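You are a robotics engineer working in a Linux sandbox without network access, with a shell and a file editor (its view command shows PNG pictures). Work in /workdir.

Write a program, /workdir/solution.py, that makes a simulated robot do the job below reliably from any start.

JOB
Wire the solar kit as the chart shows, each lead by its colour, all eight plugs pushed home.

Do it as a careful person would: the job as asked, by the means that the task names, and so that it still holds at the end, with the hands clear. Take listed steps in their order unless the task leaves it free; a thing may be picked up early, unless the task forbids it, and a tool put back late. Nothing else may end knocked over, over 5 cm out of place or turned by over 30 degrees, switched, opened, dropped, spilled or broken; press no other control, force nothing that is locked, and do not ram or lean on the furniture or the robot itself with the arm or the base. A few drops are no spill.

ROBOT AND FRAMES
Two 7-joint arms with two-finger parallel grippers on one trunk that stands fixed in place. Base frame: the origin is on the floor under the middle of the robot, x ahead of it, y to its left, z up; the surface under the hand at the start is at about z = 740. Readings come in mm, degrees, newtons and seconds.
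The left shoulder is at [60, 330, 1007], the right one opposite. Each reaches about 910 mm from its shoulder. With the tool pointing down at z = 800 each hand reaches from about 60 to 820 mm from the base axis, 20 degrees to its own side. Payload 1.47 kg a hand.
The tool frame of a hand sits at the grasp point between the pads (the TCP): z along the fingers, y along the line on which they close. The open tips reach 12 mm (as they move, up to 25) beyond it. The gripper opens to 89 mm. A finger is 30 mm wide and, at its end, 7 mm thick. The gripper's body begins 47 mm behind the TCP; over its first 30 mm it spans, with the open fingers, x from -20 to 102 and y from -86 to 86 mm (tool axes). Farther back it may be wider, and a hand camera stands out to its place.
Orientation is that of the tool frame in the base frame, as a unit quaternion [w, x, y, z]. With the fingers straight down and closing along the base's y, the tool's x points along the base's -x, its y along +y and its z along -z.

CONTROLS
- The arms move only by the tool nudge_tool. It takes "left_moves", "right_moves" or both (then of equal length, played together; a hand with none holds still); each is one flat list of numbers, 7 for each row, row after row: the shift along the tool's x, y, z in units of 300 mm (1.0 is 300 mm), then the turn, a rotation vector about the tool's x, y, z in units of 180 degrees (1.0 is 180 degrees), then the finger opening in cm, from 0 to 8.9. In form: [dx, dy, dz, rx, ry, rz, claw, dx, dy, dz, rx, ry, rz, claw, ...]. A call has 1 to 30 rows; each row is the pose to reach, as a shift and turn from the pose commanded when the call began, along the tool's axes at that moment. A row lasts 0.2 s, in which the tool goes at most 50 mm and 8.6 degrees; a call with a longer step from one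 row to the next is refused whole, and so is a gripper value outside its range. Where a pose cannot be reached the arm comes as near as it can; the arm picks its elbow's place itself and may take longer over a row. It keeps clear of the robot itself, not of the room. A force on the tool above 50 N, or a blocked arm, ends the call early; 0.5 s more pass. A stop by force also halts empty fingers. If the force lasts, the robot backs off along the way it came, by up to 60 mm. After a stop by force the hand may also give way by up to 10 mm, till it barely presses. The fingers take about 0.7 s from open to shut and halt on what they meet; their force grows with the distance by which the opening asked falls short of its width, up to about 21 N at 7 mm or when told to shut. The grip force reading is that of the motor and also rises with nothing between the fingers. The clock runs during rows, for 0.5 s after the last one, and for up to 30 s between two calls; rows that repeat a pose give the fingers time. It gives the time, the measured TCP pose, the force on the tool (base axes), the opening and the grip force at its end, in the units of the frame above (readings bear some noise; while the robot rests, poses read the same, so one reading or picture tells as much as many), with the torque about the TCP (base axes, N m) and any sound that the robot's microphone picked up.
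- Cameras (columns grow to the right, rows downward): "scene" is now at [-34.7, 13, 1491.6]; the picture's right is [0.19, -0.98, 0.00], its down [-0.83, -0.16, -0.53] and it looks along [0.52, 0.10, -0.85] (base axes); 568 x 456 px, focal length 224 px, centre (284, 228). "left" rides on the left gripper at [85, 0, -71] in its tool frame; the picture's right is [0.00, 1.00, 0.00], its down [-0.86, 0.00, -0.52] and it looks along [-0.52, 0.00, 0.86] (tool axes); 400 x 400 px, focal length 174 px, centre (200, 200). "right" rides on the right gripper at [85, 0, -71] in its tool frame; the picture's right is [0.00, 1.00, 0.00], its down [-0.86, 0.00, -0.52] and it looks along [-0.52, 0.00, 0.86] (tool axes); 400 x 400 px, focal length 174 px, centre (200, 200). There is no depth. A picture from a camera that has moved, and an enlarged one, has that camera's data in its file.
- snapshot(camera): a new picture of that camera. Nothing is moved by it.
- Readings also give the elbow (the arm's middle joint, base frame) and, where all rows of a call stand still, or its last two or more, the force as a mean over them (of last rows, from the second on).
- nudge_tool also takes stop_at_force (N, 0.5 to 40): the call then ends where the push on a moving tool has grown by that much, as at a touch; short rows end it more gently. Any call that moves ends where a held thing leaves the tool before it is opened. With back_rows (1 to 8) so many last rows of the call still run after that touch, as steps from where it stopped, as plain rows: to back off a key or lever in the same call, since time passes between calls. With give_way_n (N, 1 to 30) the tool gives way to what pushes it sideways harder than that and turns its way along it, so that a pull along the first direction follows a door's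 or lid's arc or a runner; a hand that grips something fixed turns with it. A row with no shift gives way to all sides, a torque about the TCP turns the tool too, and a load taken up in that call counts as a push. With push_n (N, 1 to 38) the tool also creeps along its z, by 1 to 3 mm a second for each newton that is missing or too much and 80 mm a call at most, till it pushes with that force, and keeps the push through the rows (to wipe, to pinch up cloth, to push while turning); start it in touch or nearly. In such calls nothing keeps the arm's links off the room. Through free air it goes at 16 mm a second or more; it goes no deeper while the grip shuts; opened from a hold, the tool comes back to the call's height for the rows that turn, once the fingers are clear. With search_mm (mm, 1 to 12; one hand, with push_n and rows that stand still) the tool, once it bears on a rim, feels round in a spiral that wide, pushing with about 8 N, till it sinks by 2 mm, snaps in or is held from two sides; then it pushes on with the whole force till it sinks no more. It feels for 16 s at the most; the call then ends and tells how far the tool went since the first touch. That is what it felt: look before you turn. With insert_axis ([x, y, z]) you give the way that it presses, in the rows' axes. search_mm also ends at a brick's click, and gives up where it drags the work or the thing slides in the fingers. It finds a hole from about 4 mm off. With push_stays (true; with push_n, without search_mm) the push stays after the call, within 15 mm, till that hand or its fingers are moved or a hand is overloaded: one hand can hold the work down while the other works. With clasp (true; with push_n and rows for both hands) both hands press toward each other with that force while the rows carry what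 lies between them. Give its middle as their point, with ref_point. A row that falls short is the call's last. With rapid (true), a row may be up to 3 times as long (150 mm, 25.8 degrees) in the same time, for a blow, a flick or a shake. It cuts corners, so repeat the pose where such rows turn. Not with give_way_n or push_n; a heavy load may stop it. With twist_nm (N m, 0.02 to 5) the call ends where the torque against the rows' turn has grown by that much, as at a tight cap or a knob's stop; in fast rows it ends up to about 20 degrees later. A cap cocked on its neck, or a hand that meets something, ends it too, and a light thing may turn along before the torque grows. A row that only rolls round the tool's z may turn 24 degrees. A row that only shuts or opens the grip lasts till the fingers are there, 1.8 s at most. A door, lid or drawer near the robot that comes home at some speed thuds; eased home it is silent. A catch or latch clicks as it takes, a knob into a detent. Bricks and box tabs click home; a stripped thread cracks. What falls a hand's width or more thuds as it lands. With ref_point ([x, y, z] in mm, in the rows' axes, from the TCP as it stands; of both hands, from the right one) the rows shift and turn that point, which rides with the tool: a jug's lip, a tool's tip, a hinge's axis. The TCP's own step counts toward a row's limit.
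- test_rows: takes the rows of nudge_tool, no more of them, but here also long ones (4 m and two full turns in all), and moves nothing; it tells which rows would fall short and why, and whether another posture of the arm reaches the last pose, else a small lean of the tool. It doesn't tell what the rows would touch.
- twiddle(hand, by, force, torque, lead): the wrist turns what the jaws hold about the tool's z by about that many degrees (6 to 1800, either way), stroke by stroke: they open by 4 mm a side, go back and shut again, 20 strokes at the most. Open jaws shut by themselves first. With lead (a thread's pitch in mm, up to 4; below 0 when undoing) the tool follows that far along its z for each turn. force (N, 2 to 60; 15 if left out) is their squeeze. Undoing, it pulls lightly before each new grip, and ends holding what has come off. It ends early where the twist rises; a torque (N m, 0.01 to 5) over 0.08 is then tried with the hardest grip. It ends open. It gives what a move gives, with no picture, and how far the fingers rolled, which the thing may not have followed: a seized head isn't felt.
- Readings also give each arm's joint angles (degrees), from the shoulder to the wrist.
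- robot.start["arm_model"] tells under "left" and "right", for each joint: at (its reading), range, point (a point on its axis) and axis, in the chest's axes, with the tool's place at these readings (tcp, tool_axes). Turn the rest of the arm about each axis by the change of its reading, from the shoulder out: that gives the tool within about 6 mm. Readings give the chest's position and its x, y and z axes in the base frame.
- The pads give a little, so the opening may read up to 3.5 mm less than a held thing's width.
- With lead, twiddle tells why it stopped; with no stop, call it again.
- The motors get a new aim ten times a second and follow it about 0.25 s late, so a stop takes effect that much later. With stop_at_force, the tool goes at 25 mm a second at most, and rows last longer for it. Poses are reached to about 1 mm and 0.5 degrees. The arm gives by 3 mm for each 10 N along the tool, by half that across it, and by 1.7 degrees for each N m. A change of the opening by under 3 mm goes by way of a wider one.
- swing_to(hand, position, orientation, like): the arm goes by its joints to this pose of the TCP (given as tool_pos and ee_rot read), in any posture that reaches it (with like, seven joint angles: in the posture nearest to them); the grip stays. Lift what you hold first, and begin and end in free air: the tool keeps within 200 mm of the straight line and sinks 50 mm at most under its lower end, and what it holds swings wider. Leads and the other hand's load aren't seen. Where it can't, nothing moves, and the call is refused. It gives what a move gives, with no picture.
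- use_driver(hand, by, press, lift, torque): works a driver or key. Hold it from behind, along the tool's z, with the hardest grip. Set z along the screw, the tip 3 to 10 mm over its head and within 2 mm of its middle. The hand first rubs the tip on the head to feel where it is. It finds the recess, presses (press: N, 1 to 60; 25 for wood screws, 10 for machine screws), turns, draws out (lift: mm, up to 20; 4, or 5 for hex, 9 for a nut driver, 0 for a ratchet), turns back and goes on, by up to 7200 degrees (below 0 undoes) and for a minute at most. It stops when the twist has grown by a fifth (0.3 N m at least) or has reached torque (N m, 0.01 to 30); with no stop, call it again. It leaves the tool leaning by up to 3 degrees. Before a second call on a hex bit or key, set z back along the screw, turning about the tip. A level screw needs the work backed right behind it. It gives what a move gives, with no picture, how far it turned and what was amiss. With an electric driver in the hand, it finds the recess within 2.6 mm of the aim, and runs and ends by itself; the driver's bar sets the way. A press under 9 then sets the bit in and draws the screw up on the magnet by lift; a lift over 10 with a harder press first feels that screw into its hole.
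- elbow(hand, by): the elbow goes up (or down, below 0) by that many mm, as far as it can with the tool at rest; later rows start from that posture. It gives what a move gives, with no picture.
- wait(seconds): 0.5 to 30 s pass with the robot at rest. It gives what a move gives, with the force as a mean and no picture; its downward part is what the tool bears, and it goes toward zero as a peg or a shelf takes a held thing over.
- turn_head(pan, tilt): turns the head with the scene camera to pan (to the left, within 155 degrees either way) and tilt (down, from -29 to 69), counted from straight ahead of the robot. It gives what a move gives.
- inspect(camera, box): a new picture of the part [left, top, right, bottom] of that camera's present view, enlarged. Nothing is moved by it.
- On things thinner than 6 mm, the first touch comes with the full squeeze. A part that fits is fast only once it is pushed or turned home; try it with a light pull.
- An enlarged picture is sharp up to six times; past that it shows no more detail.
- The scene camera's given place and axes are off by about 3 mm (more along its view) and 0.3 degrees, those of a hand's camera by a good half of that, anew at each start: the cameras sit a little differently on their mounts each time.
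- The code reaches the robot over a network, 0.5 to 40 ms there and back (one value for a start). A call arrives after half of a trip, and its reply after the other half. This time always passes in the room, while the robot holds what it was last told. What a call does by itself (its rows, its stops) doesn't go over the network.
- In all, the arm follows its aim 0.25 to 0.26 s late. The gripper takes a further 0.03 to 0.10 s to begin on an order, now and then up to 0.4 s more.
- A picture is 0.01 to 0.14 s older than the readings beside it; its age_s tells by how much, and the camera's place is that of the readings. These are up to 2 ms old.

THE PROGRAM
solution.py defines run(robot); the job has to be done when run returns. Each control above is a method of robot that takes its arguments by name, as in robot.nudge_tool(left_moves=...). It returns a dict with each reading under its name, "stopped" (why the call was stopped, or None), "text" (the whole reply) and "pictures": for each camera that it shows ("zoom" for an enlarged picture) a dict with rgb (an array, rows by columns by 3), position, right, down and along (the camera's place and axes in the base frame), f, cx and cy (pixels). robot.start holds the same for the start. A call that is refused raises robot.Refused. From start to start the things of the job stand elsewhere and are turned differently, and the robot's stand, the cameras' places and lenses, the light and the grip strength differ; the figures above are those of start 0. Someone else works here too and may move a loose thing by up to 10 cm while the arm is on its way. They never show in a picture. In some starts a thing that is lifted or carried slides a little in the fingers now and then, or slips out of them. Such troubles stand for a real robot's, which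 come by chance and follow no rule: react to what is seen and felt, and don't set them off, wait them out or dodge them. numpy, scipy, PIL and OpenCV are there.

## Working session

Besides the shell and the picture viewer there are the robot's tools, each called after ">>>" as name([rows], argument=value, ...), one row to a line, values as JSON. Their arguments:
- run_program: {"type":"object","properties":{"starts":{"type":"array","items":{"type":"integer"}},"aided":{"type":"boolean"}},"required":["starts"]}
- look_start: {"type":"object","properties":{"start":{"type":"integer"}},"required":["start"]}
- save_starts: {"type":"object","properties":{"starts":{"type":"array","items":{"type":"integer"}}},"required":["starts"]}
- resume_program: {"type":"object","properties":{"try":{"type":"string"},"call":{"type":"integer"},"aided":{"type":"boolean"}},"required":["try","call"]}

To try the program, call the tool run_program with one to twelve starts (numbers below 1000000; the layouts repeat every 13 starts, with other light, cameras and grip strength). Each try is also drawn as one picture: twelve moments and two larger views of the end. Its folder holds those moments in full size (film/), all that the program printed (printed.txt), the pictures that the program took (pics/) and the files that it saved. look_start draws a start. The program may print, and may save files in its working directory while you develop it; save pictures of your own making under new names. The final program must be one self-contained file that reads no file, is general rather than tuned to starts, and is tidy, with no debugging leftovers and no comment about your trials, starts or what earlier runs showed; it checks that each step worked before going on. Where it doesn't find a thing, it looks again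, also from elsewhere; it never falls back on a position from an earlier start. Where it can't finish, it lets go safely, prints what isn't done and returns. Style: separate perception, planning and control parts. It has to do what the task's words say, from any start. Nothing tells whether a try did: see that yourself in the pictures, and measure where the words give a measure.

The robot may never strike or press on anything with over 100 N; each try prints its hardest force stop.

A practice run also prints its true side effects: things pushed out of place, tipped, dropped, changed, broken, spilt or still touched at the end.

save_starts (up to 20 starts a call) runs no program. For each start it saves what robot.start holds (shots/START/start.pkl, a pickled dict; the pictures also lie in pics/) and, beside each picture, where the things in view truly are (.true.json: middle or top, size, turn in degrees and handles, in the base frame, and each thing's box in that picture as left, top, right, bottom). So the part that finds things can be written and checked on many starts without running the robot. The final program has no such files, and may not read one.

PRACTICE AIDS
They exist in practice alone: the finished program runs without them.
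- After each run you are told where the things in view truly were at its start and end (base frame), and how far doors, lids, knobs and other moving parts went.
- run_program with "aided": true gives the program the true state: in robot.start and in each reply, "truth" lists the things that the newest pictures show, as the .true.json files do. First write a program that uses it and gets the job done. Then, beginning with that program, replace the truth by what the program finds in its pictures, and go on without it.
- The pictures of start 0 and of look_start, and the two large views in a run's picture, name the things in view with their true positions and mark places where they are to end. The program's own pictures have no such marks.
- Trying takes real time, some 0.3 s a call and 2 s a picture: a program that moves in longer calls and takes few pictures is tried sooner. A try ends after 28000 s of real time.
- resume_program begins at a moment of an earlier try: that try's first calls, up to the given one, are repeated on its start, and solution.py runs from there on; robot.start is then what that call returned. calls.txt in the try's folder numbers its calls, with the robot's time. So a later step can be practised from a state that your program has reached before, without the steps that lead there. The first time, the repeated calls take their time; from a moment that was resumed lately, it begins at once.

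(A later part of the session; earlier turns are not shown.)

```bash
cd /workdir/dev; cat p3_control.py
```

```text
# ======================================================================================
# Control
# ======================================================================================

ROW_SECONDS = 0.2
ROWS_PER_CALL = 30
MOST_ROW_TURN = 8.0
STEADYING_ROWS = 3
TRAVEL_SPEED = 225.0
CARRY_SPEED = 125.0
OPEN, SHUT = 22.0, 0.0
STOP_FORCE = 13.0
MOST_PUSH = 18.0
CABLE_PULL = 3.5

PARK_PLACES = {"left": (330.0, 430.0, 1020.0), "right": (330.0, -400.0, 1020.0)}
PARK_POSTURE = [55, -60, -45, 133, -40, 98, -155]


class Rig:
    """The robot with its newest readings."""

    def __init__(self, robot):
        self.robot = robot
        self.readings = dict(robot.start)

    def call(self, control, **arguments):
        try:
            reply = getattr(self.robot, control)(**arguments)
        except self.robot.Refused as refusal:
            raise Setback(f"{control} was refused: {refusal}") from refusal
        self.readings.update(reply)
        return reply

    def snapshot(self, camera):
        return View(self.call("snapshot", camera=camera)["pictures"][camera])

    def zoom(self, camera, whole, points):
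        """An enlarged view of the part of a camera's whole view that holds these points."""
        pixels = whole.project(np.asarray(points))
        low = np.clip(np.floor(pixels.min(axis=0)), 0, whole.size - 20)
        high = np.clip(np.ceil(pixels.max(axis=0)), low + 20, whole.size)
        box = [int(value) for value in (*low, *high)]
        return View(self.call("inspect", camera=camera, box=box)["pictures"]["zoom"])


class Hand:
    """One arm. `goal` is the pose last commanded, from which the rows of a move count."""

    def __init__(self, rig, side):
        self.rig, self.side = rig, side
        self.goal, self.opening = self.pose, min(self.width, 89.0)
        self.park_joints, self.parked = None, False
        self.camera = View(rig.readings["pictures"][side])
        self.camera_eye = self.pose.to_tool(self.camera.eye)
        self.camera_axes = self.camera.axes @ self.pose.rotation

    def reading(self, name):
        return np.array(self.rig.readings[f"{self.side}_{name}"], float)

    @property
    def pose(self):
        rotation = Rotation.from_quat(np.roll(self.reading("ee_rot"), -1))
        return Pose(self.reading("tool_pos"), rotation.as_matrix())

    @property
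    def force(self):
        return self.reading("ft_force")

    @property
    def width(self):
        return float(self.reading("width"))

    def look(self, point, radius):
        """An enlarged view, from this hand's camera, of what is within a radius of a point."""
        self.camera.eye = self.pose.to_base(self.camera_eye)
        self.camera.axes = self.camera_axes @ self.pose.rotation.T
        across = radius * self.camera.axes[:2]
        return self.rig.zoom(self.side, self.camera, point + np.vstack([across, -across]))

    def rows(self, poses):
        rows = [(*self.goal.to_tool(pose.position) / 300, *self.goal.turn_to(pose) / 180,
                 self.opening / 10) for pose in poses]
        return {f"{self.side}_moves": np.ravel(rows).tolist()}

    def can_follow(self, route):
        try:
            return "fall short" not in self.rig.call("test_rows", **self.rows(route))["text"]
        except Setback:
            return False

    def move(self, *route, speed=TRAVEL_SPEED, rest=0, touch=None):
        """Follows a route and rests for some rows at its end; returns the last reply's text.

        With `touch` (N) it goes slowly, and stops where it meets that force.
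        """
        poses, last = [], self.goal
        for pose in route:
            count = max(np.linalg.norm(pose.position - last.position) / (speed * ROW_SECONDS),
                        np.linalg.norm(last.turn_to(pose)) / MOST_ROW_TURN, 1)
            shares = np.linspace(0, 1, int(np.ceil(count)) + 1)[1:]
            poses += [last.toward(pose, share) for share in shares]
            last = pose
        poses += [last] * rest
        options = {"stop_at_force": touch} if touch else {}
        self.parked = False
        for first in range(0, len(poses), ROWS_PER_CALL):
            part = poses[first:first + ROWS_PER_CALL]
            reply = self.rig.call("nudge_tool", **self.rows(part), **options)
            self.goal = part[-1]
            if reply["stopped"] or "out of reach" in reply["text"]:
                self.goal = self.pose
                reason = str(reply["stopped"] or "out of reach").split(";")[0].split(": ")[-1]
                raise Setback(f"the {self.side} hand stopped: {reason}")
        return reply["text"]

    def shift(self, vector, **options):
        return self.move(self.goal.moved(vector), **options)

    def settle(self, pose, tolerance=0.6):
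        """Takes out what the arm's measured position still differs from a pose nearby."""
        for _ in range(3):
            error = pose.position - self.pose.position
            if np.linalg.norm(error) < tolerance or self.force[2] > 3.5:
                return
            self.move(Pose(self.goal.position + error, pose.rotation), speed=30, rest=1)

    def lower(self, pose):
        """Goes the last short way down to a pose, and gives up at anything that is in the way."""
        near = pose.moved(2.5 * UP)
        with suppress(Setback):
            self.move(Pose(self.goal.position + near.position - self.pose.position, pose.rotation),
                      touch=4)
        if self.pose.position[2] > near.position[2] + 2.5 or self.force[2] > 4:
            raise Setback("something is under the fingers")
        self.settle(pose)
        # Closing fingers reach a little farther, so they must not rest on the bench.
        if self.force[2] > 1.8:
            self.shift(0.8 * UP, rest=1)

    def set_fingers(self, opening):
        self.opening = opening
        self.move(self.goal, rest=1)

    def grip(self, least, most):
        self.set_fingers(SHUT)
        if not least < self.width < most:
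            raise Setback(f"the fingers closed to {self.width:.1f} mm")

    def relax(self):
        """Lets go of the force that the arm is bent by."""
        self.move(self.pose, speed=15, rest=1)

    def park(self):
        """Goes up and aside, out of the head camera's way, into the same posture each time."""
        if self.parked:
            return
        place = Pose(np.array(PARK_PLACES[self.side]), attitude(heading(0), 0))
        if self.park_joints is not None:
            self.opening = OPEN
            rise = np.clip(BENCH_Z + 130 - self.goal.position[2], 0, None)
            with suppress(Setback):
                self.move(self.goal.moved(rise * UP - 0.2 * rise * heading(0)), place)
        if (self.park_joints is None
                or np.abs(self.reading("joint angles") - self.park_joints).max() > 10):
            self.rig.call("swing_to", hand=self.side, position=place.position.tolist(),
                          orientation=[0, 0, 1, 0], like=PARK_POSTURE)
            self.goal, self.park_joints = self.pose, self.reading("joint angles")
        self.parked = True


def push_in(hand, held, mouth, inward, slide=2.5):
    """Feeds a held plug into a socket in small steps, up to its stop; True if it has snapped in.

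    The arm bends under the push, so each step steers the tip back onto the socket's axis. The
    push also ends when the plug must have slid in the fingers by `slide`.
    """
    left, snapped = left_of(inward), False
    for _ in range(30):
        miss = mouth - hand.pose.to_base(held.at(PLUG_TIP))
        depth, push = -miss @ inward, -hand.force @ inward
        if depth > PIN_LENGTH + slide or push > (STOP_FORCE if snapped else MOST_PUSH):
            break
        aside = 0.1 * hand.force @ left if depth > 2.5 else 0.7 * miss @ left
        rise = 0.7 * miss[2] + (0.3 if push > 2 else 0)
        if "snap" in hand.shift(1.5 * inward + aside * left + rise * UP, rest=1):
            hand.shift(1.0 * inward, rest=1)
            snapped = True
    return snapped


def pin_is_caught(hand, inward):
    """Whether the held plug's pin resists a small sideways move either way."""
    left, forces = left_of(inward), []
    for step in (2, -4, 2):
        hand.shift(step * left, rest=2)
        forces.append(hand.force @ left)
    return forces[1] - forces[0] > 4


# ======================================================================================
# The job
# ======================================================================================

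HEAD_AIMS = ((7, 50), (7, 42), (0, 57), (30, 48), (-20, 48), (60, 45), (-50, 45))
MOST_ROUNDS = 50
MOST_SLIDE = 2.0
GOOD_GAP, MOST_GAP = 0.7, 1.4


class Wiring:
    """The steps of the job, and what is known about the kit."""

    def __init__(self, robot):
        self.rig = Rig(robot)
        self.hands = {side: Hand(self.rig, side) for side in SIDES}
        self.head = self.kit = self.bench = None
        self.head_error = np.zeros(3)
        self.close_sightings, self.phantoms = [], []
        self.tried, self.pinched, self.shifted = [], [], Counter()

    def park(self, but=None):
        for hand in self.hands.values():
            if hand is not but:
                hand.park()

    # ---- Looking ----

    def head_zoom(self, kit, distances, lefts, heights):
        corners = [kit.place(*corner) for corner in product(distances, lefts, heights)]
        view = self.rig.zoom("scene", self.head, corners + self.head_error)
        view.eye = view.eye - self.head_error
        return view

    def study_kit(self):
        """Finds the sockets and gives each the colour that the chart asks for."""
        for (pan, tilt), extra in product(HEAD_AIMS, (0, 80)):
            self.rig.call("turn_head", pan=pan, tilt=tilt)
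            self.head = self.rig.snapshot("scene")
            kit = find_kit(self.head)
            if kit is None:
                continue
            views = [self.head_zoom(kit, [0], lefts, (0, 110))
                     for lefts in ((-120, 300 + extra), (-370 - extra, 40))]
            kit = find_kit(views[0]) or kit
            kit.sockets = find_sockets(views, kit)
            chart = self.head_zoom(kit, [-170], (-330 - extra, 170 + extra), (110, 430))
            colours = read_chart(chart, kit)
            if kit.sockets and colours:
                for socket in kit.sockets:
                    socket.colour = colours[socket.label]
                self.kit = kit
                return
        raise Setback("the sockets and the chart weren't found")

    def align_head(self):
        """Makes the head camera agree with a hand's camera, which is the more exact."""
        for socket, hand in product(self.kit.sockets[2:5], self.hands.values()):
            self.park(but=hand)
            if attempt(self.locate, hand, socket):
                self.head_error = at_height(socket.position - socket.seen_by[hand.side], 0)
                self.kit.shift(-self.head_error)
                return

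    def survey(self):
        """Maps the bench and sees which sockets are filled."""
        kit = self.kit
        views = [self.head_zoom(kit, (-40, 340), lefts, [0])
                 for lefts in ((-480, -140), (-160, 200), (180, 520))]
        self.bench = Bench(views, kit.place(175, 20, 0), kit.inward, (1000, 350))
        for socket in kit.sockets:
            socket.filled = shows_plug(views, socket.seated_plug(kit.inward))

    def tasks(self):
        """The tasks on the mapped bench, corrected by what the hands have seen from nearby."""
        plugs = [plug for colour in COLOURS for plug in self.bench.plugs(colour)
                 if not any(plug.is_near(phantom, 10) for phantom in self.phantoms)]
        for plug, sighting in product(plugs, self.close_sightings):
            if plug.is_near(sighting, 15) and plug.axis @ sighting.axis < -0.9:
                plug.axis = -plug.axis
        return open_tasks(plugs, self.kit)

    def search(self):
        """Looks for lying plugs with the hands' cameras; returns the tasks first found."""
        kit, self.phantoms = self.kit, []
        for left, distance in product((0, 200, -220, 350, -400), (200, 290)):
            middle = kit.place(distance - 50, left, 0)
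            hand = self.hands[hands_for(middle, kit)[0]]
            pose = finger_pose(middle + 190 * UP, kit.inward, lean=LEAN + 10)
            if hand.can_follow([pose]):
                hand.move(pose, rest=STEADYING_ROWS)
                self.bench = Bench([hand.look(middle, 190)], middle, kit.inward, (400, 300))
                hand.park()
                tasks = self.tasks()
                if tasks:
                    return tasks
        return []

    def locate(self, hand, socket):
        """An empty socket's mouth as this hand's camera sees it, from two or more sides."""
        views = []
        for left, height in ((50, 65), (-50, 65), (20, 90), (-25, 50)):
            if hand.side in socket.seen_by:
                break
            hand.move(socket_viewpoint(socket, self.kit, left, height), rest=STEADYING_ROWS)
            views.append(hand.look(socket.position, 40))
            mouth = triangulate_socket(views, socket.position, self.kit.inward)
            if mouth is not None:
                socket.seen_by[hand.side] = mouth
        if hand.side not in socket.seen_by:
            raise Setback(f"socket {socket.label} isn't seen clearly")
        return socket.seen_by[hand.side]

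    def look_closely(self, hand, guess, viewpoint):
        """A hand's view of a lying plug, and the plug as it is seen there."""
        hand.move(hand.goal.toward(viewpoint, 0.6).moved(15 * UP), viewpoint, rest=STEADYING_ROWS)
        view = hand.look(guess.centre, 55)
        for plug in Bench([view], guess.centre, self.kit.inward, (130, 130)).plugs(guess.colour):
            if plug.is_near(guess, 25):
                self.close_sightings = [plug]
                return view, plug
        self.phantoms.append(guess)
        raise Setback(f"the {guess.colour} plug isn't where it was")

    def look_into(self, hand, socket):
        """The plug in a socket, and how far it is from home."""
        seated = socket.seated_plug(self.kit.inward, hand.side)
        for left in (0, 30, -30):
            pose = socket_viewpoint(socket, self.kit, left, 40)
            rise = max(0, pose.position[2] - hand.goal.position[2])
            hand.move(hand.goal.moved(rise * UP), pose, rest=STEADYING_ROWS)
            found = measure_plugged_plug(seated, hand.look(seated.centre, 32))
            if found:
                return found
        raise Setback(f"the plug in socket {socket.label} isn't seen clearly")

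    # ---- Plugging in ----

    def pick_up(self, hand, guess):
        """Measures a lying plug from two viewpoints and grips it; returns it in the tool frame."""
        first, found = self.look_closely(hand, guess, hover_pose(grasp_pose(guess), self.kit))
        plug = measure_lying_plug(found, [first]) if found.axis @ guess.axis > 0.9 else None
        if plug is None:
            raise Setback(f"the {guess.colour} plug doesn't lie as it seemed to")
        hand.move(grasp_pose(plug).moved(20 * UP), speed=CARRY_SPEED, rest=STEADYING_ROWS)
        second = hand.look(plug.centre, 32)
        plug = measure_lying_plug(found, [first, second])
        if plug is None:
            raise Setback(f"the {guess.colour} plug has moved")
        if is_overlaid(second, plug) or not has_room(grasp_pose(plug), self.kit, margin=4):
            raise Setback(f"there is no room for the hand at the {guess.colour} plug")
        hand.lower(grasp_pose(plug))
        hand.grip(*PLUG_WIDTHS)
        return hand.pose.take(plug)

    def put_down(self, hand, pose):
        """Lays down the plug that the hand may hold, in this pose of the hand."""
        if hand.width < PLUG_RADIUS:
            return
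        clear = hand.goal.moved(min(0, self.kit.distance(hand.goal.position) - 75) * self.kit.inward)
        rise = min(CARRY_HEIGHT, 15 + np.hypot(*(pose.position - clear.position)[:2]))
        high = Pose(at_height(clear.position, pose.position[2] + rise), clear.rotation)
        hand.move(clear, high, pose.moved(rise * UP), pose.moved(15 * UP), speed=CARRY_SPEED)
        with suppress(Setback):
            hand.move(pose.moved(2 * UP), touch=3)

    def feed(self, hand, held, socket):
        """Measures the plug held before a socket and pushes it in; True if it has snapped."""
        inward, mouth = self.kit.inward, socket.seen_by[hand.side]
        expected = hand.pose.carry(held)
        seen = measure_held_plug(expected, hand.look(expected.centre, 30))
        if seen is None or abs(seen.at(PLUG_TIP) - expected.at(PLUG_TIP))[2] > MOST_SLIDE:
            raise Setback(f"the {held.colour} plug has slid in the fingers")
        held = hand.pose.take(seen)
        aim = aiming_pose(held, mouth - 3 * inward, inward)
        hand.move(aim, speed=40, rest=1)
        hand.settle(aim)
        snapped = push_in(hand, held, mouth, inward)
        hand.relax()
        if not snapped and not pin_is_caught(hand, inward):
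            del socket.seen_by[hand.side]
            raise Setback(f"the {held.colour} plug missed socket {socket.label}")
        return snapped

    def plug_in(self, hand, task):
        """Takes a plug to its socket and pushes it home."""
        self.tried.append(task.plug)
        self.shifted[task.socket] = 0
        mouth = self.locate(hand, task.socket)
        held = self.pick_up(hand, task.plug)
        # If its cable catches on the way, the plug goes back to where it lay.
        refuge = hand.goal
        try:
            hand.move(*carry_route(hand.goal, held, mouth, self.kit), speed=CARRY_SPEED,
                      rest=STEADYING_ROWS, touch=CABLE_PULL)
            refuge = grasp_pose(free_spot(self.bench, task, self.kit, mouth))
            snapped = self.feed(hand, held, task.socket)
        except Setback:
            self.put_down(hand, refuge)
            raise
        hand.set_fingers(OPEN)
        if not snapped:
            self.secure(hand, task.socket)

    def secure(self, hand, socket):
        """Measures how deep a plug sits in its socket, and pushes it home from behind if need be.

        A plug that won't go home is pulled out, to be plugged in anew.
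        """
        inward = self.kit.inward
        for pushes_left in (2, 1, 0):
            plug, gap = self.look_into(hand, socket)
            if gap < (GOOD_GAP if pushes_left == 2 else MOST_GAP):
                socket.checked = True
                return
            pose = sleeve_pose(plug).moved((0 if pushes_left else 20) * plug.axis)
            hand.move(pose.moved(20 * UP), speed=CARRY_SPEED)
            hand.lower(pose)
            hand.grip(1, PLUG_WIDTHS[1])
            if pushes_left:
                push_in(hand, hand.pose.take(plug), plug.at(PLUG_FRONT + gap), inward, slide=7)
                hand.relax()
                hand.set_fingers(OPEN)
        task = Task(plug, socket, self.kit.other_socket(socket).seated_plug(inward))
        self.put_down(hand, grasp_pose(free_spot(self.bench, task, self.kit, socket.position)))
        raise Setback(f"the plug wouldn't go home in socket {socket.label}")

    # ---- Making room ----

    def make_room(self, hand, task):
        """Lifts a plug onto a clear spot or, if it can't be got at, drags it there by its cable."""
        self.shifted[task.socket] += 1
        _, plug = self.look_closely(hand, task.plug, overview_pose(task.plug, self.kit))
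        for shift in shifts(self.bench, replace(task, plug=plug), self.kit, self.pinched):
            approach = [shift.grip.moved(70 * UP), shift.grip.moved(20 * UP)]
            if hand.can_follow([*approach, shift.grip, *shift.route]):
                self.pinched.append(shift.grip.position)
                hand.move(*approach)
                hand.lower(shift.grip)
                hand.grip(*shift.widths)
                hand.move(*shift.route, touch=CABLE_PULL)
                hand.set_fingers(OPEN)
                return
        raise Setback(f"the {hand.side} hand can't get at the {plug.colour} plug")

    # ---- Choosing the next step ----

    def next_step(self, tasks):
        """The hand, the step and the task to go on with; what hasn't helped before comes later."""
        kit, options = self.kit, []
        for task, cost in zip(tasks, order_costs(self.bench, tasks, kit)):
            fits = has_room(grasp_pose(task.plug), kit)
            free = fits and lies_free(self.bench, task.plug)
            if fits:
                tries = sum(task.plug.is_near(plug, 8) for plug in self.tried)
                options.append((cost + (0 if free else 2) + tries, self.plug_in, task,
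                                hands_for(task.socket.position, kit), plugging_route(task, kit)))
            tries = self.shifted[task.socket]
            options.append((cost + (1.5 if free else 0.3) + 0.7 * tries, self.make_room, task,
                            hands_for(task.plug.centre, kit)[::-1 if tries % 2 else 1],
                            [overview_pose(task.plug, kit)]))
        for _, step, task, sides, route in sorted(options, key=lambda option: option[0]):
            for side in sides:
                if self.hands[side].can_follow(route):
                    return self.hands[side], step, task
        raise Setback("no loose plug can be reached")

    def work(self):
        """Looks at the bench and deals with one plug, or checks them all when none is left."""
        self.survey()
        if all(socket.filled for socket in self.kit.sockets):
            for socket in self.unfinished():
                side = next(iter(socket.seen_by), hands_for(socket.position, self.kit)[0])
                self.use(self.hands[side], self.secure, socket)
            return
        tasks = self.tasks() or self.search()
        if not tasks:
            raise Setback("no loose plug is seen")
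        hand, step, task = self.next_step(tasks)
        for socket in self.kit.sockets:
            socket.checked = False
        self.use(hand, step, task)

    def use(self, hand, step, subject):
        """Does a step with one hand, the other out of its way; after a setback it lets go."""
        self.park(but=hand)
        hand.opening = OPEN
        if not attempt(step, hand, subject) and hand.width < OPEN - 2:
            hand.set_fingers(OPEN)

    def unfinished(self):
        return [socket for socket in self.kit.sockets if not (socket.filled and socket.checked)]


def attempt(step, *arguments):
    """Does a step; False, with the reason printed, if it didn't work out."""
    try:
        step(*arguments)
    except Setback as setback:
        print(f"Setback: {setback}.")
        return False
    return True


def run(robot):
    wiring = Wiring(robot)
    attempt(wiring.park)
    if not attempt(wiring.study_kit):
        print("Not done: nothing is wired.")
        return
    attempt(wiring.align_head)
    attempt(wiring.park)
    for _ in range(MOST_ROUNDS):
        attempt(wiring.work)
        attempt(wiring.park)
        if not wiring.unfinished():
            print("All eight plugs are home.")
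            return
    for socket in wiring.unfinished():
        fault = "isn't known to be home" if socket.filled else "is missing"
        print(f"Not done: the {socket.colour} plug in socket {socket.label} {fault}.")
```

```bash
cd /workdir/dev; cat p2_planning.py
```

```text
# ======================================================================================
# Planning
# ======================================================================================

SIDES = ("left", "right")

# The slightly open gripper, in its tool frame: the finger tips' forward corner, and all corners.
FINGER_CORNER = np.array([-15.0, 0.0, 25.0])
FINGER_WIDTH = 30.0
GRIPPER_CORNERS = np.array([(x, sign * y, z) for sign in (1, -1) for x, y, z in (
    (-15, 18, 25), (15, 18, 25), (-8, 63, -42), (8, 63, -42), (-22, 51, -47), (32, 51, -47),
    (-56, 18, -79), (-36, 50, -110), (110, 14, -80))])

# The fingers lean forward, so that the gripper's body stays clear of the devices.
LEAN = 16.0
FINGER_CLEARANCE = 0.9
GRIP_SETBACK = 5.0
PLUG_WIDTHS = (2 * PLUG_RADIUS - 3.6, 2 * PLUG_RADIUS + 1.2)
CABLE_WIDTHS = (0.3, 6.0)
DEVICE_HEIGHT = 155.0
CARRY_HEIGHT = 66.0
MOST_CROWDING = 0.03


@dataclass
class Pose:
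    position: np.ndarray
    rotation: np.ndarray

    def moved(self, shift):
        return Pose(self.position + shift, self.rotation)

    def to_base(self, local):
        return self.position + local @ self.rotation.T

    def to_tool(self, points):
        return (points - self.position) @ self.rotation

    def turn_to(self, other):
        """The rotation vector, in this pose's axes, that leads to the other."""
        return Rotation.from_matrix(self.rotation.T @ other.rotation).as_rotvec(degrees=True)

    def toward(self, other, share):
        turn = Rotation.from_rotvec(share * self.turn_to(other), degrees=True).as_matrix()
        return Pose(self.position + share * (other.position - self.position), self.rotation @ turn)

    def take(self, plug):
        """A plug of the base frame in this tool frame."""
        return Plug(plug.colour, self.to_tool(plug.centre), plug.axis @ self.rotation)

    def carry(self, held):
        """A plug of this tool frame in the base frame."""
        return Plug(held.colour, self.to_base(held.centre), self.rotation @ held.axis)


def attitude(direction, lean):
    """The tool's axes with the fingers down, leaning toward a direction and closing across it."""
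    turn = Rotation.from_euler("ZY", (yaw_of(direction), -lean), degrees=True)
    return turn.as_matrix() @ np.diag([-1.0, 1.0, -1.0])


def finger_pose(corner, direction, lean=LEAN):
    """The pose that puts the finger tips' forward corner at a point."""
    rotation = attitude(direction, lean)
    return Pose(corner - rotation @ FINGER_CORNER, rotation)


def bench_pose(corner, direction, lean=LEAN):
    """As `finger_pose`, at the height where the finger tips just clear the bench."""
    height = BENCH_Z + FINGER_CLEARANCE + FINGER_WIDTH * np.sin(np.radians(max(lean, 0)))
    return finger_pose(at_height(corner, height), direction, lean)


def grasp_pose(plug):
    """The grip on a lying plug with which it can be plugged in."""
    slant = plug.pitch if abs(plug.pitch) > 3 else 0
    return bench_pose(plug.at(PLUG_FRONT - GRIP_SETBACK), plug.axis, LEAN + slant)


def sleeve_pose(plug):
    """The grip behind a plug's body, from where the fingers push against its shoulder."""
    return finger_pose(plug.at(PLUG_REAR - 1.5) - PLUG_RADIUS * UP, plug.axis)


def pinch_pose(point, direction):
    """The upright grip on a part of a lead that runs in this direction, or against it."""
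    return bench_pose(point + FINGER_WIDTH / 2 * direction, direction, lean=0)


def hover_pose(grasp, kit):
    """A viewpoint above a grasp and beside it, on the side away from the devices."""
    aside = grasp.rotation[:, 1]
    return grasp.moved(65 * UP - np.copysign(55, aside @ kit.inward) * aside)


def overview_pose(plug, kit):
    """A viewpoint from which the hand's camera sees a plug and its cable past the fingers."""
    ahead = min(50, kit.distance(plug.centre) - 55)
    return finger_pose(plug.centre + 130 * UP + ahead * kit.inward, kit.inward, lean=0)


def socket_viewpoint(socket, kit, left, height):
    corner = socket.position - 35 * kit.inward + left * kit.left + height * UP
    return finger_pose(corner, kit.inward)


def aiming_pose(held, tip, direction):
    """The pose that holds a plug level, pointing along a direction, with its tip at a point."""
    lean = np.degrees(np.arctan2(held.axis[2], -held.axis[0]))
    rotation = attitude(direction, np.clip(lean, LEAN - 3, LEAN + 8))
    return Pose(tip - rotation @ held.at(PLUG_TIP), rotation)


def carry_route(grasp, held, mouth, kit):
    """From a grasp over the seated plugs to where the plug is seen against its dark socket."""
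    before = aiming_pose(held, mouth - 22 * kit.inward + SOCKET_RADIUS * UP, kit.inward)
    rise = BENCH_Z + CARRY_HEIGHT - mouth[2] - SOCKET_RADIUS
    return [grasp.moved((CARRY_HEIGHT - PLUG_RADIUS) * UP),
            before.moved(rise * UP - 10 * kit.inward), before]


def device_clearance(pose, kit):
    """How far a hand at the bench stays in front of the devices."""
    corners = pose.to_base(GRIPPER_CORNERS)
    return kit.distance(corners[corners[:, 2] < BENCH_Z + DEVICE_HEIGHT]).min()


def has_room(pose, kit, margin=10):
    """Whether a hand at the bench keeps a margin to the devices and the plugs seated in them."""
    seated = [socket.seated_plug(kit.inward) for socket in kit.sockets if socket.filled]
    gaps = [np.hypot(*(plug.at(PLUG_TAIL) - pose.position)[:2]) - 36 for plug in seated]
    return min([device_clearance(pose, kit), *gaps]) > margin


def crowding(bench, clutter, centre, direction, length=(-17, 17)):
    """How much of the room that the fingers need on both sides of a part of a lead is taken."""
    beside = zone(length, (10.5, 19.5), 1.5)
    offsets = np.vstack([beside, beside * (1, -1)])
    return bench.cover(clutter, centre[None], [yaw_of(direction)], offsets).item()


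def covering(bench, clutter, centre, direction, width):
    """How much of a strip along a part of a lead, as long as the fingers are wide, is taken."""
    offsets = zone((-FINGER_WIDTH / 2, FINGER_WIDTH / 2), (-width / 2, width / 2), 1.5)
    return bench.cover(clutter, centre[None], [yaw_of(direction)], offsets).item()


def lies_free(bench, plug):
    """Whether no lead is in the way of a plug's grasp; the fingers' raised front clears a cable."""
    clutter, place = bench.clutter(), (plug.centre, plug.axis)
    taken = (crowding(bench, clutter, *place, (-20, -4))
             + covering(bench, bench.clutter(plug.colour), *place, PLUG_RADIUS))
    return taken < MOST_CROWDING and crowding(bench, clutter, *place, (-4, 12)) < 8 * MOST_CROWDING


def is_overlaid(view, plug):
    """Whether a hand's view shows another lead where the fingers would take it along."""
    patch = Bench([view], plug.centre, plug.axis, (60, 60))
    leads = patch.clutter(plug.colour) * (patch.classes != OTHER)
    return is_crossed(view, plug) or covering(patch, leads, plug.at(-4), plug.axis, 20) > 0.05


def hands_for(point, kit):
    """Both sides, the one nearer to a point of the kit first."""
    middle = np.median([socket.position @ kit.left for socket in kit.sockets])
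    return SIDES if point @ kit.left > middle else SIDES[::-1]


# ---- The order of the plugs ----------------------------------------------------------

@dataclass(eq=False)
class Task:
    """A lying plug and its socket, with its lead's other plug."""
    plug: Plug
    socket: Socket
    other_plug: Plug


def is_seated(plug, kit):
    """Whether a plug that seems to lie at the foot of the devices is one in a socket above."""
    seated = [socket.seated_plug(kit.inward) for socket in kit.sockets if socket.filled]
    return kit.distance(plug.centre) < 20 and any(plug.is_near(other, 60) for other in seated)


def open_tasks(plugs, kit):
    """Gives each of the lying plugs the empty socket of its colour on its side."""
    tasks = []
    for colour in COLOURS:
        sockets = kit.sockets_for(colour)
        empty = [socket for socket in sockets if not socket.filled]
        lying = [plug for plug in plugs if plug.colour == colour and not is_seated(plug, kit)]
        lying = sorted(lying[:len(empty)], key=lambda plug: -plug.centre @ kit.left)
        plug_for = dict(zip(empty, lying))
        for socket, other in (sockets, sockets[::-1]):
            if socket in plug_for:
                other_plug = plug_for.get(other, other.seated_plug(kit.inward))
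                tasks.append(Task(plug_for[socket], socket, other_plug))
    return tasks


def plugging_route(task, kit):
    """The main poses that a hand passes through in a task."""
    grasp, mouth = grasp_pose(task.plug), task.socket.position
    held = grasp.take(task.plug)
    return [socket_viewpoint(task.socket, kit, 0, 65), hover_pose(grasp, kit), grasp,
            *carry_route(grasp, held, mouth, kit),
            aiming_pose(held, mouth + 12 * kit.inward, kit.inward)]


def cable_shape(start, end, end_is_held=True):
    """A guess at how a cable lies between two plugs: a smooth curve of its length."""
    share = np.linspace(0, 1, 60)[:, None]
    weights = np.array([1, 3, 3, 1]) * share ** np.arange(4) * (1 - share) ** np.arange(4)[::-1]
    first, last = start.at(PLUG_TAIL), end.at(PLUG_TAIL)
    for handle in np.arange(20, CABLE_LENGTH, 10):
        bend = first - handle * start.axis
        cable = weights @ [first, bend, last - handle * end.axis if end_is_held
                           else bend + (last - first) / 3, last]
        if path_length(cable) > CABLE_LENGTH:
            break
    return cable


def swivelled(plug, seated):
    """A lying plug as its cable will turn it once the lead's other plug is seated."""
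    cable = cable_shape(seated, plug, end_is_held=False)
    return Plug(plug.colour, plug.centre, heading(yaw_of(plug.centre - cable[-12])))


def opening_cost(socket, other_plug, kit):
    """The trouble from filling a socket while its lead's other plug still lies on the bench."""
    span = socket.position - other_plug.centre
    drags_it = max(np.linalg.norm(span) / CABLE_LENGTH - 0.8, 0)
    crosses_it = np.clip(1 - span @ kit.own_side(socket) / 50, 0, 1.5)
    return 4 * (drags_it + crosses_it)


def order_costs(bench, tasks, kit):
    """For each task the trouble to be expected from cables in the way, if it is done first."""
    seated = {socket: socket.seated_plug(kit.inward) for socket in kit.sockets}
    lying = {task.socket: task.plug for task in tasks}
    other = {socket: kit.other_socket(socket) for socket in kit.sockets}
    turned = {socket: swivelled(plug, seated[other[socket]]) if other[socket] in lying else plug
              for socket, plug in lying.items()}
    leads = [lead for lead in map(kit.sockets_for, COLOURS)
             if all(socket.filled or socket in lying for socket in lead)]
    stacked = {(top, task.plug.colour) for task in tasks for top in bench.leads_over(task.plug)}

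    def plug_of(socket, waiting):
        if socket not in waiting:
            return seated[socket]
        return lying[socket] if other[socket] in waiting else turned[socket]

    @lru_cache(maxsize=None)
    def shape(first, second):
        return np.vstack([first.centre, cable_shape(first, second), second.centre])

    @lru_cache(maxsize=None)
    def awkwardness(plug):
        return 2.0 * (device_clearance(grasp_pose(plug), kit) < 15) + 0.3 * (1 - plug.axis @ kit.inward)

    def trouble(socket, waiting):
        plug, other_plug = plug_of(socket, waiting), plug_of(other[socket], waiting)
        shapes = [shape(*(plug_of(end, waiting) for end in lead))
                  for lead in leads if socket not in lead] + [shape(plug, other_plug)[15:]]
        gaps = np.array([np.hypot(*(points - plug.at(-5)).T[:2]).min() for points in shapes])
        opening = opening_cost(socket, other_plug, kit) if other[socket] in waiting else 0
        half_done = sum(other[end] not in waiting for end in waiting - {socket})
        on_top = sum((end.colour, socket.colour) in stacked for end in waiting)
        return (np.exp(-(gaps / 40) ** 2).sum() + awkwardness(plug) + opening
                + 0.1 * half_done + 0.3 * on_top)

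    def cost(socket, waiting):
        return trouble(socket, waiting) + least_cost(waiting - {socket})

    @lru_cache(maxsize=None)
    def least_cost(waiting):
        return min((cost(socket, waiting) for socket in waiting), default=0)

    return [cost(task.socket, frozenset(lying)) for task in tasks]


# ---- Making room ---------------------------------------------------------------------

@dataclass
class Shift:
    """A way to move a plug: a pinch on its lead, the widths that may have, and where it goes."""
    cost: float
    grip: Pose
    widths: tuple
    route: list


def spot_costs(bench, task, kit):
    """For each place on the bench, how badly it suits a task's plug."""
    comes_along = np.linalg.norm(bench.points - task.plug.at(-15), axis=2) < 45
    clutter = np.where(comes_along, bench.clutter(task.plug.colour), bench.clutter())
    taken = cv2.GaussianBlur(cv2.blur(clutter, (44, 50)), (0, 0), 6)
    distance = kit.distance(bench.points)
    return 3000 * taken + 5 * (np.maximum(100 - distance, 0) + np.maximum(distance - 220, 0))


def free_spot(bench, task, kit, near):
    """A task's plug as it would lie, pointing at the devices, at a clear place near a point."""
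    from_other = bench.points - task.other_plug.centre
    distance = np.linalg.norm(bench.points - near, axis=2)
    # A cable loops if its plug is pushed back or past the other one, and must not come taut.
    costs = (spot_costs(bench, task, kit) + 0.5 * distance + 3 * np.maximum(35 - distance, 0)
             + 0.5 * np.maximum((near - bench.points) @ kit.inward, 0)
             + 2 * np.maximum(60 - from_other @ kit.own_side(task.socket), 0)
             + 3 * np.maximum(np.linalg.norm(from_other, axis=2) - 0.7 * CABLE_LENGTH, 0))
    middle = bench.points.reshape(-1, 3)[costs.argmin()]
    return Plug(task.plug.colour, at_height(middle, BENCH_Z + PLUG_RADIUS), kit.inward)


def lifts(bench, task, kit):
    """Ways to lift a plug onto a clear spot, with a pinch on its body that may rest on cables."""
    plug, spot = task.plug, free_spot(bench, task, kit, task.plug.centre)
    needed = (yaw_of(spot.axis) - yaw_of(plug.axis) + 180) % 360 - 180
    clutter, foreign, bulky = bench.clutter(), bench.clutter(plug.colour), bench.clutter(width=9)
    for along in (0, 12, -12):
        place = (plug.at(along), plug.axis)
        cost = (abs(along) + 100 * crowding(bench, clutter, *place)
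                + 1000 * crowding(bench, bulky, *place)
                + 1000 * covering(bench, foreign, *place, 2 * PLUG_RADIUS))
        for share, way in product((1, 0.5), (1, -1)):
            axis = heading(yaw_of(plug.axis) + share * needed)
            grip = pinch_pose(plug.at(along), way * plug.axis).moved(2 * UP)
            end = pinch_pose(spot.centre + along * axis, way * axis).moved(3.5 * UP)
            yield Shift(cost + 0.4 * (1 - share) * abs(needed) - 10 * way * plug.axis @ kit.inward,
                        grip, PLUG_WIDTHS, [grip.moved(35 * UP), end.moved(35 * UP), end])


def tows(bench, task, kit):
    """Ways to drag a plug to a clearer place by its cable, which then runs straight to the hand."""
    plug = task.plug
    ways = np.repeat([heading(yaw) for yaw in range(0, 360, 10)], 9, axis=0)
    drags = np.tile(np.linspace(40, 120, 9), 36)
    spots = plug.centre + drags[:, None] * ways
    costs = (bench.look_up(spot_costs(bench, task, kit), spots) + 0.3 * drags
             + 40 * (1 + ways @ kit.inward))
    clutter, foreign = bench.clutter(), bench.clutter(plug.colour)
    path = bench.follow_cable(plug, 0.6 * CABLE_LENGTH)
    for index in range(3, len(path) - 3, 2):
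        point = path[index - 2:index + 3].mean(axis=0)
        direction = unit(path[index - 3] - path[index + 3])
        length = path_length(path[:index + 1])
        ends = spots + 0.95 * (length - PLUG_TAIL) * ways
        spans = np.linalg.norm(ends - task.other_plug.at(PLUG_TAIL), axis=1)
        totals = (costs + 3 * np.maximum(spans - 0.85 * (CABLE_LENGTH - length), 0)
                  + 5 * np.maximum(kit.distance(ends) - 300, 0) + 40 * (1 + ways @ direction))
        taken = (crowding(bench, clutter, point, direction)
                 + covering(bench, foreign, point, direction, 3 * PLUG_RADIUS))
        for way in (direction, -direction):
            grip, end = pinch_pose(point, way), pinch_pose(ends[totals.argmin()], way).moved(4 * UP)
            cost = 30 + 0.3 * length + 1000 * taken + 0.3 * totals.min() - 10 * way @ kit.inward
            yield Shift(cost, grip, CABLE_WIDTHS, [grip.moved(14 * UP), end.moved(10 * UP), end])


def shifts(bench, task, kit, pinched):
    """The ways to move a plug, the best first; a pinch where one was tried before comes later."""
    def cost(shift):
        nearby = sum(np.linalg.norm(shift.grip.position - place) < 25 for place in pinched)
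        return shift.cost + 80 * nearby

    return sorted((shift for shift in (*lifts(bench, task, kit), *tows(bench, task, kit))
                   if has_room(shift.grip, kit) and has_room(shift.route[-1], kit)), key=cost)
```

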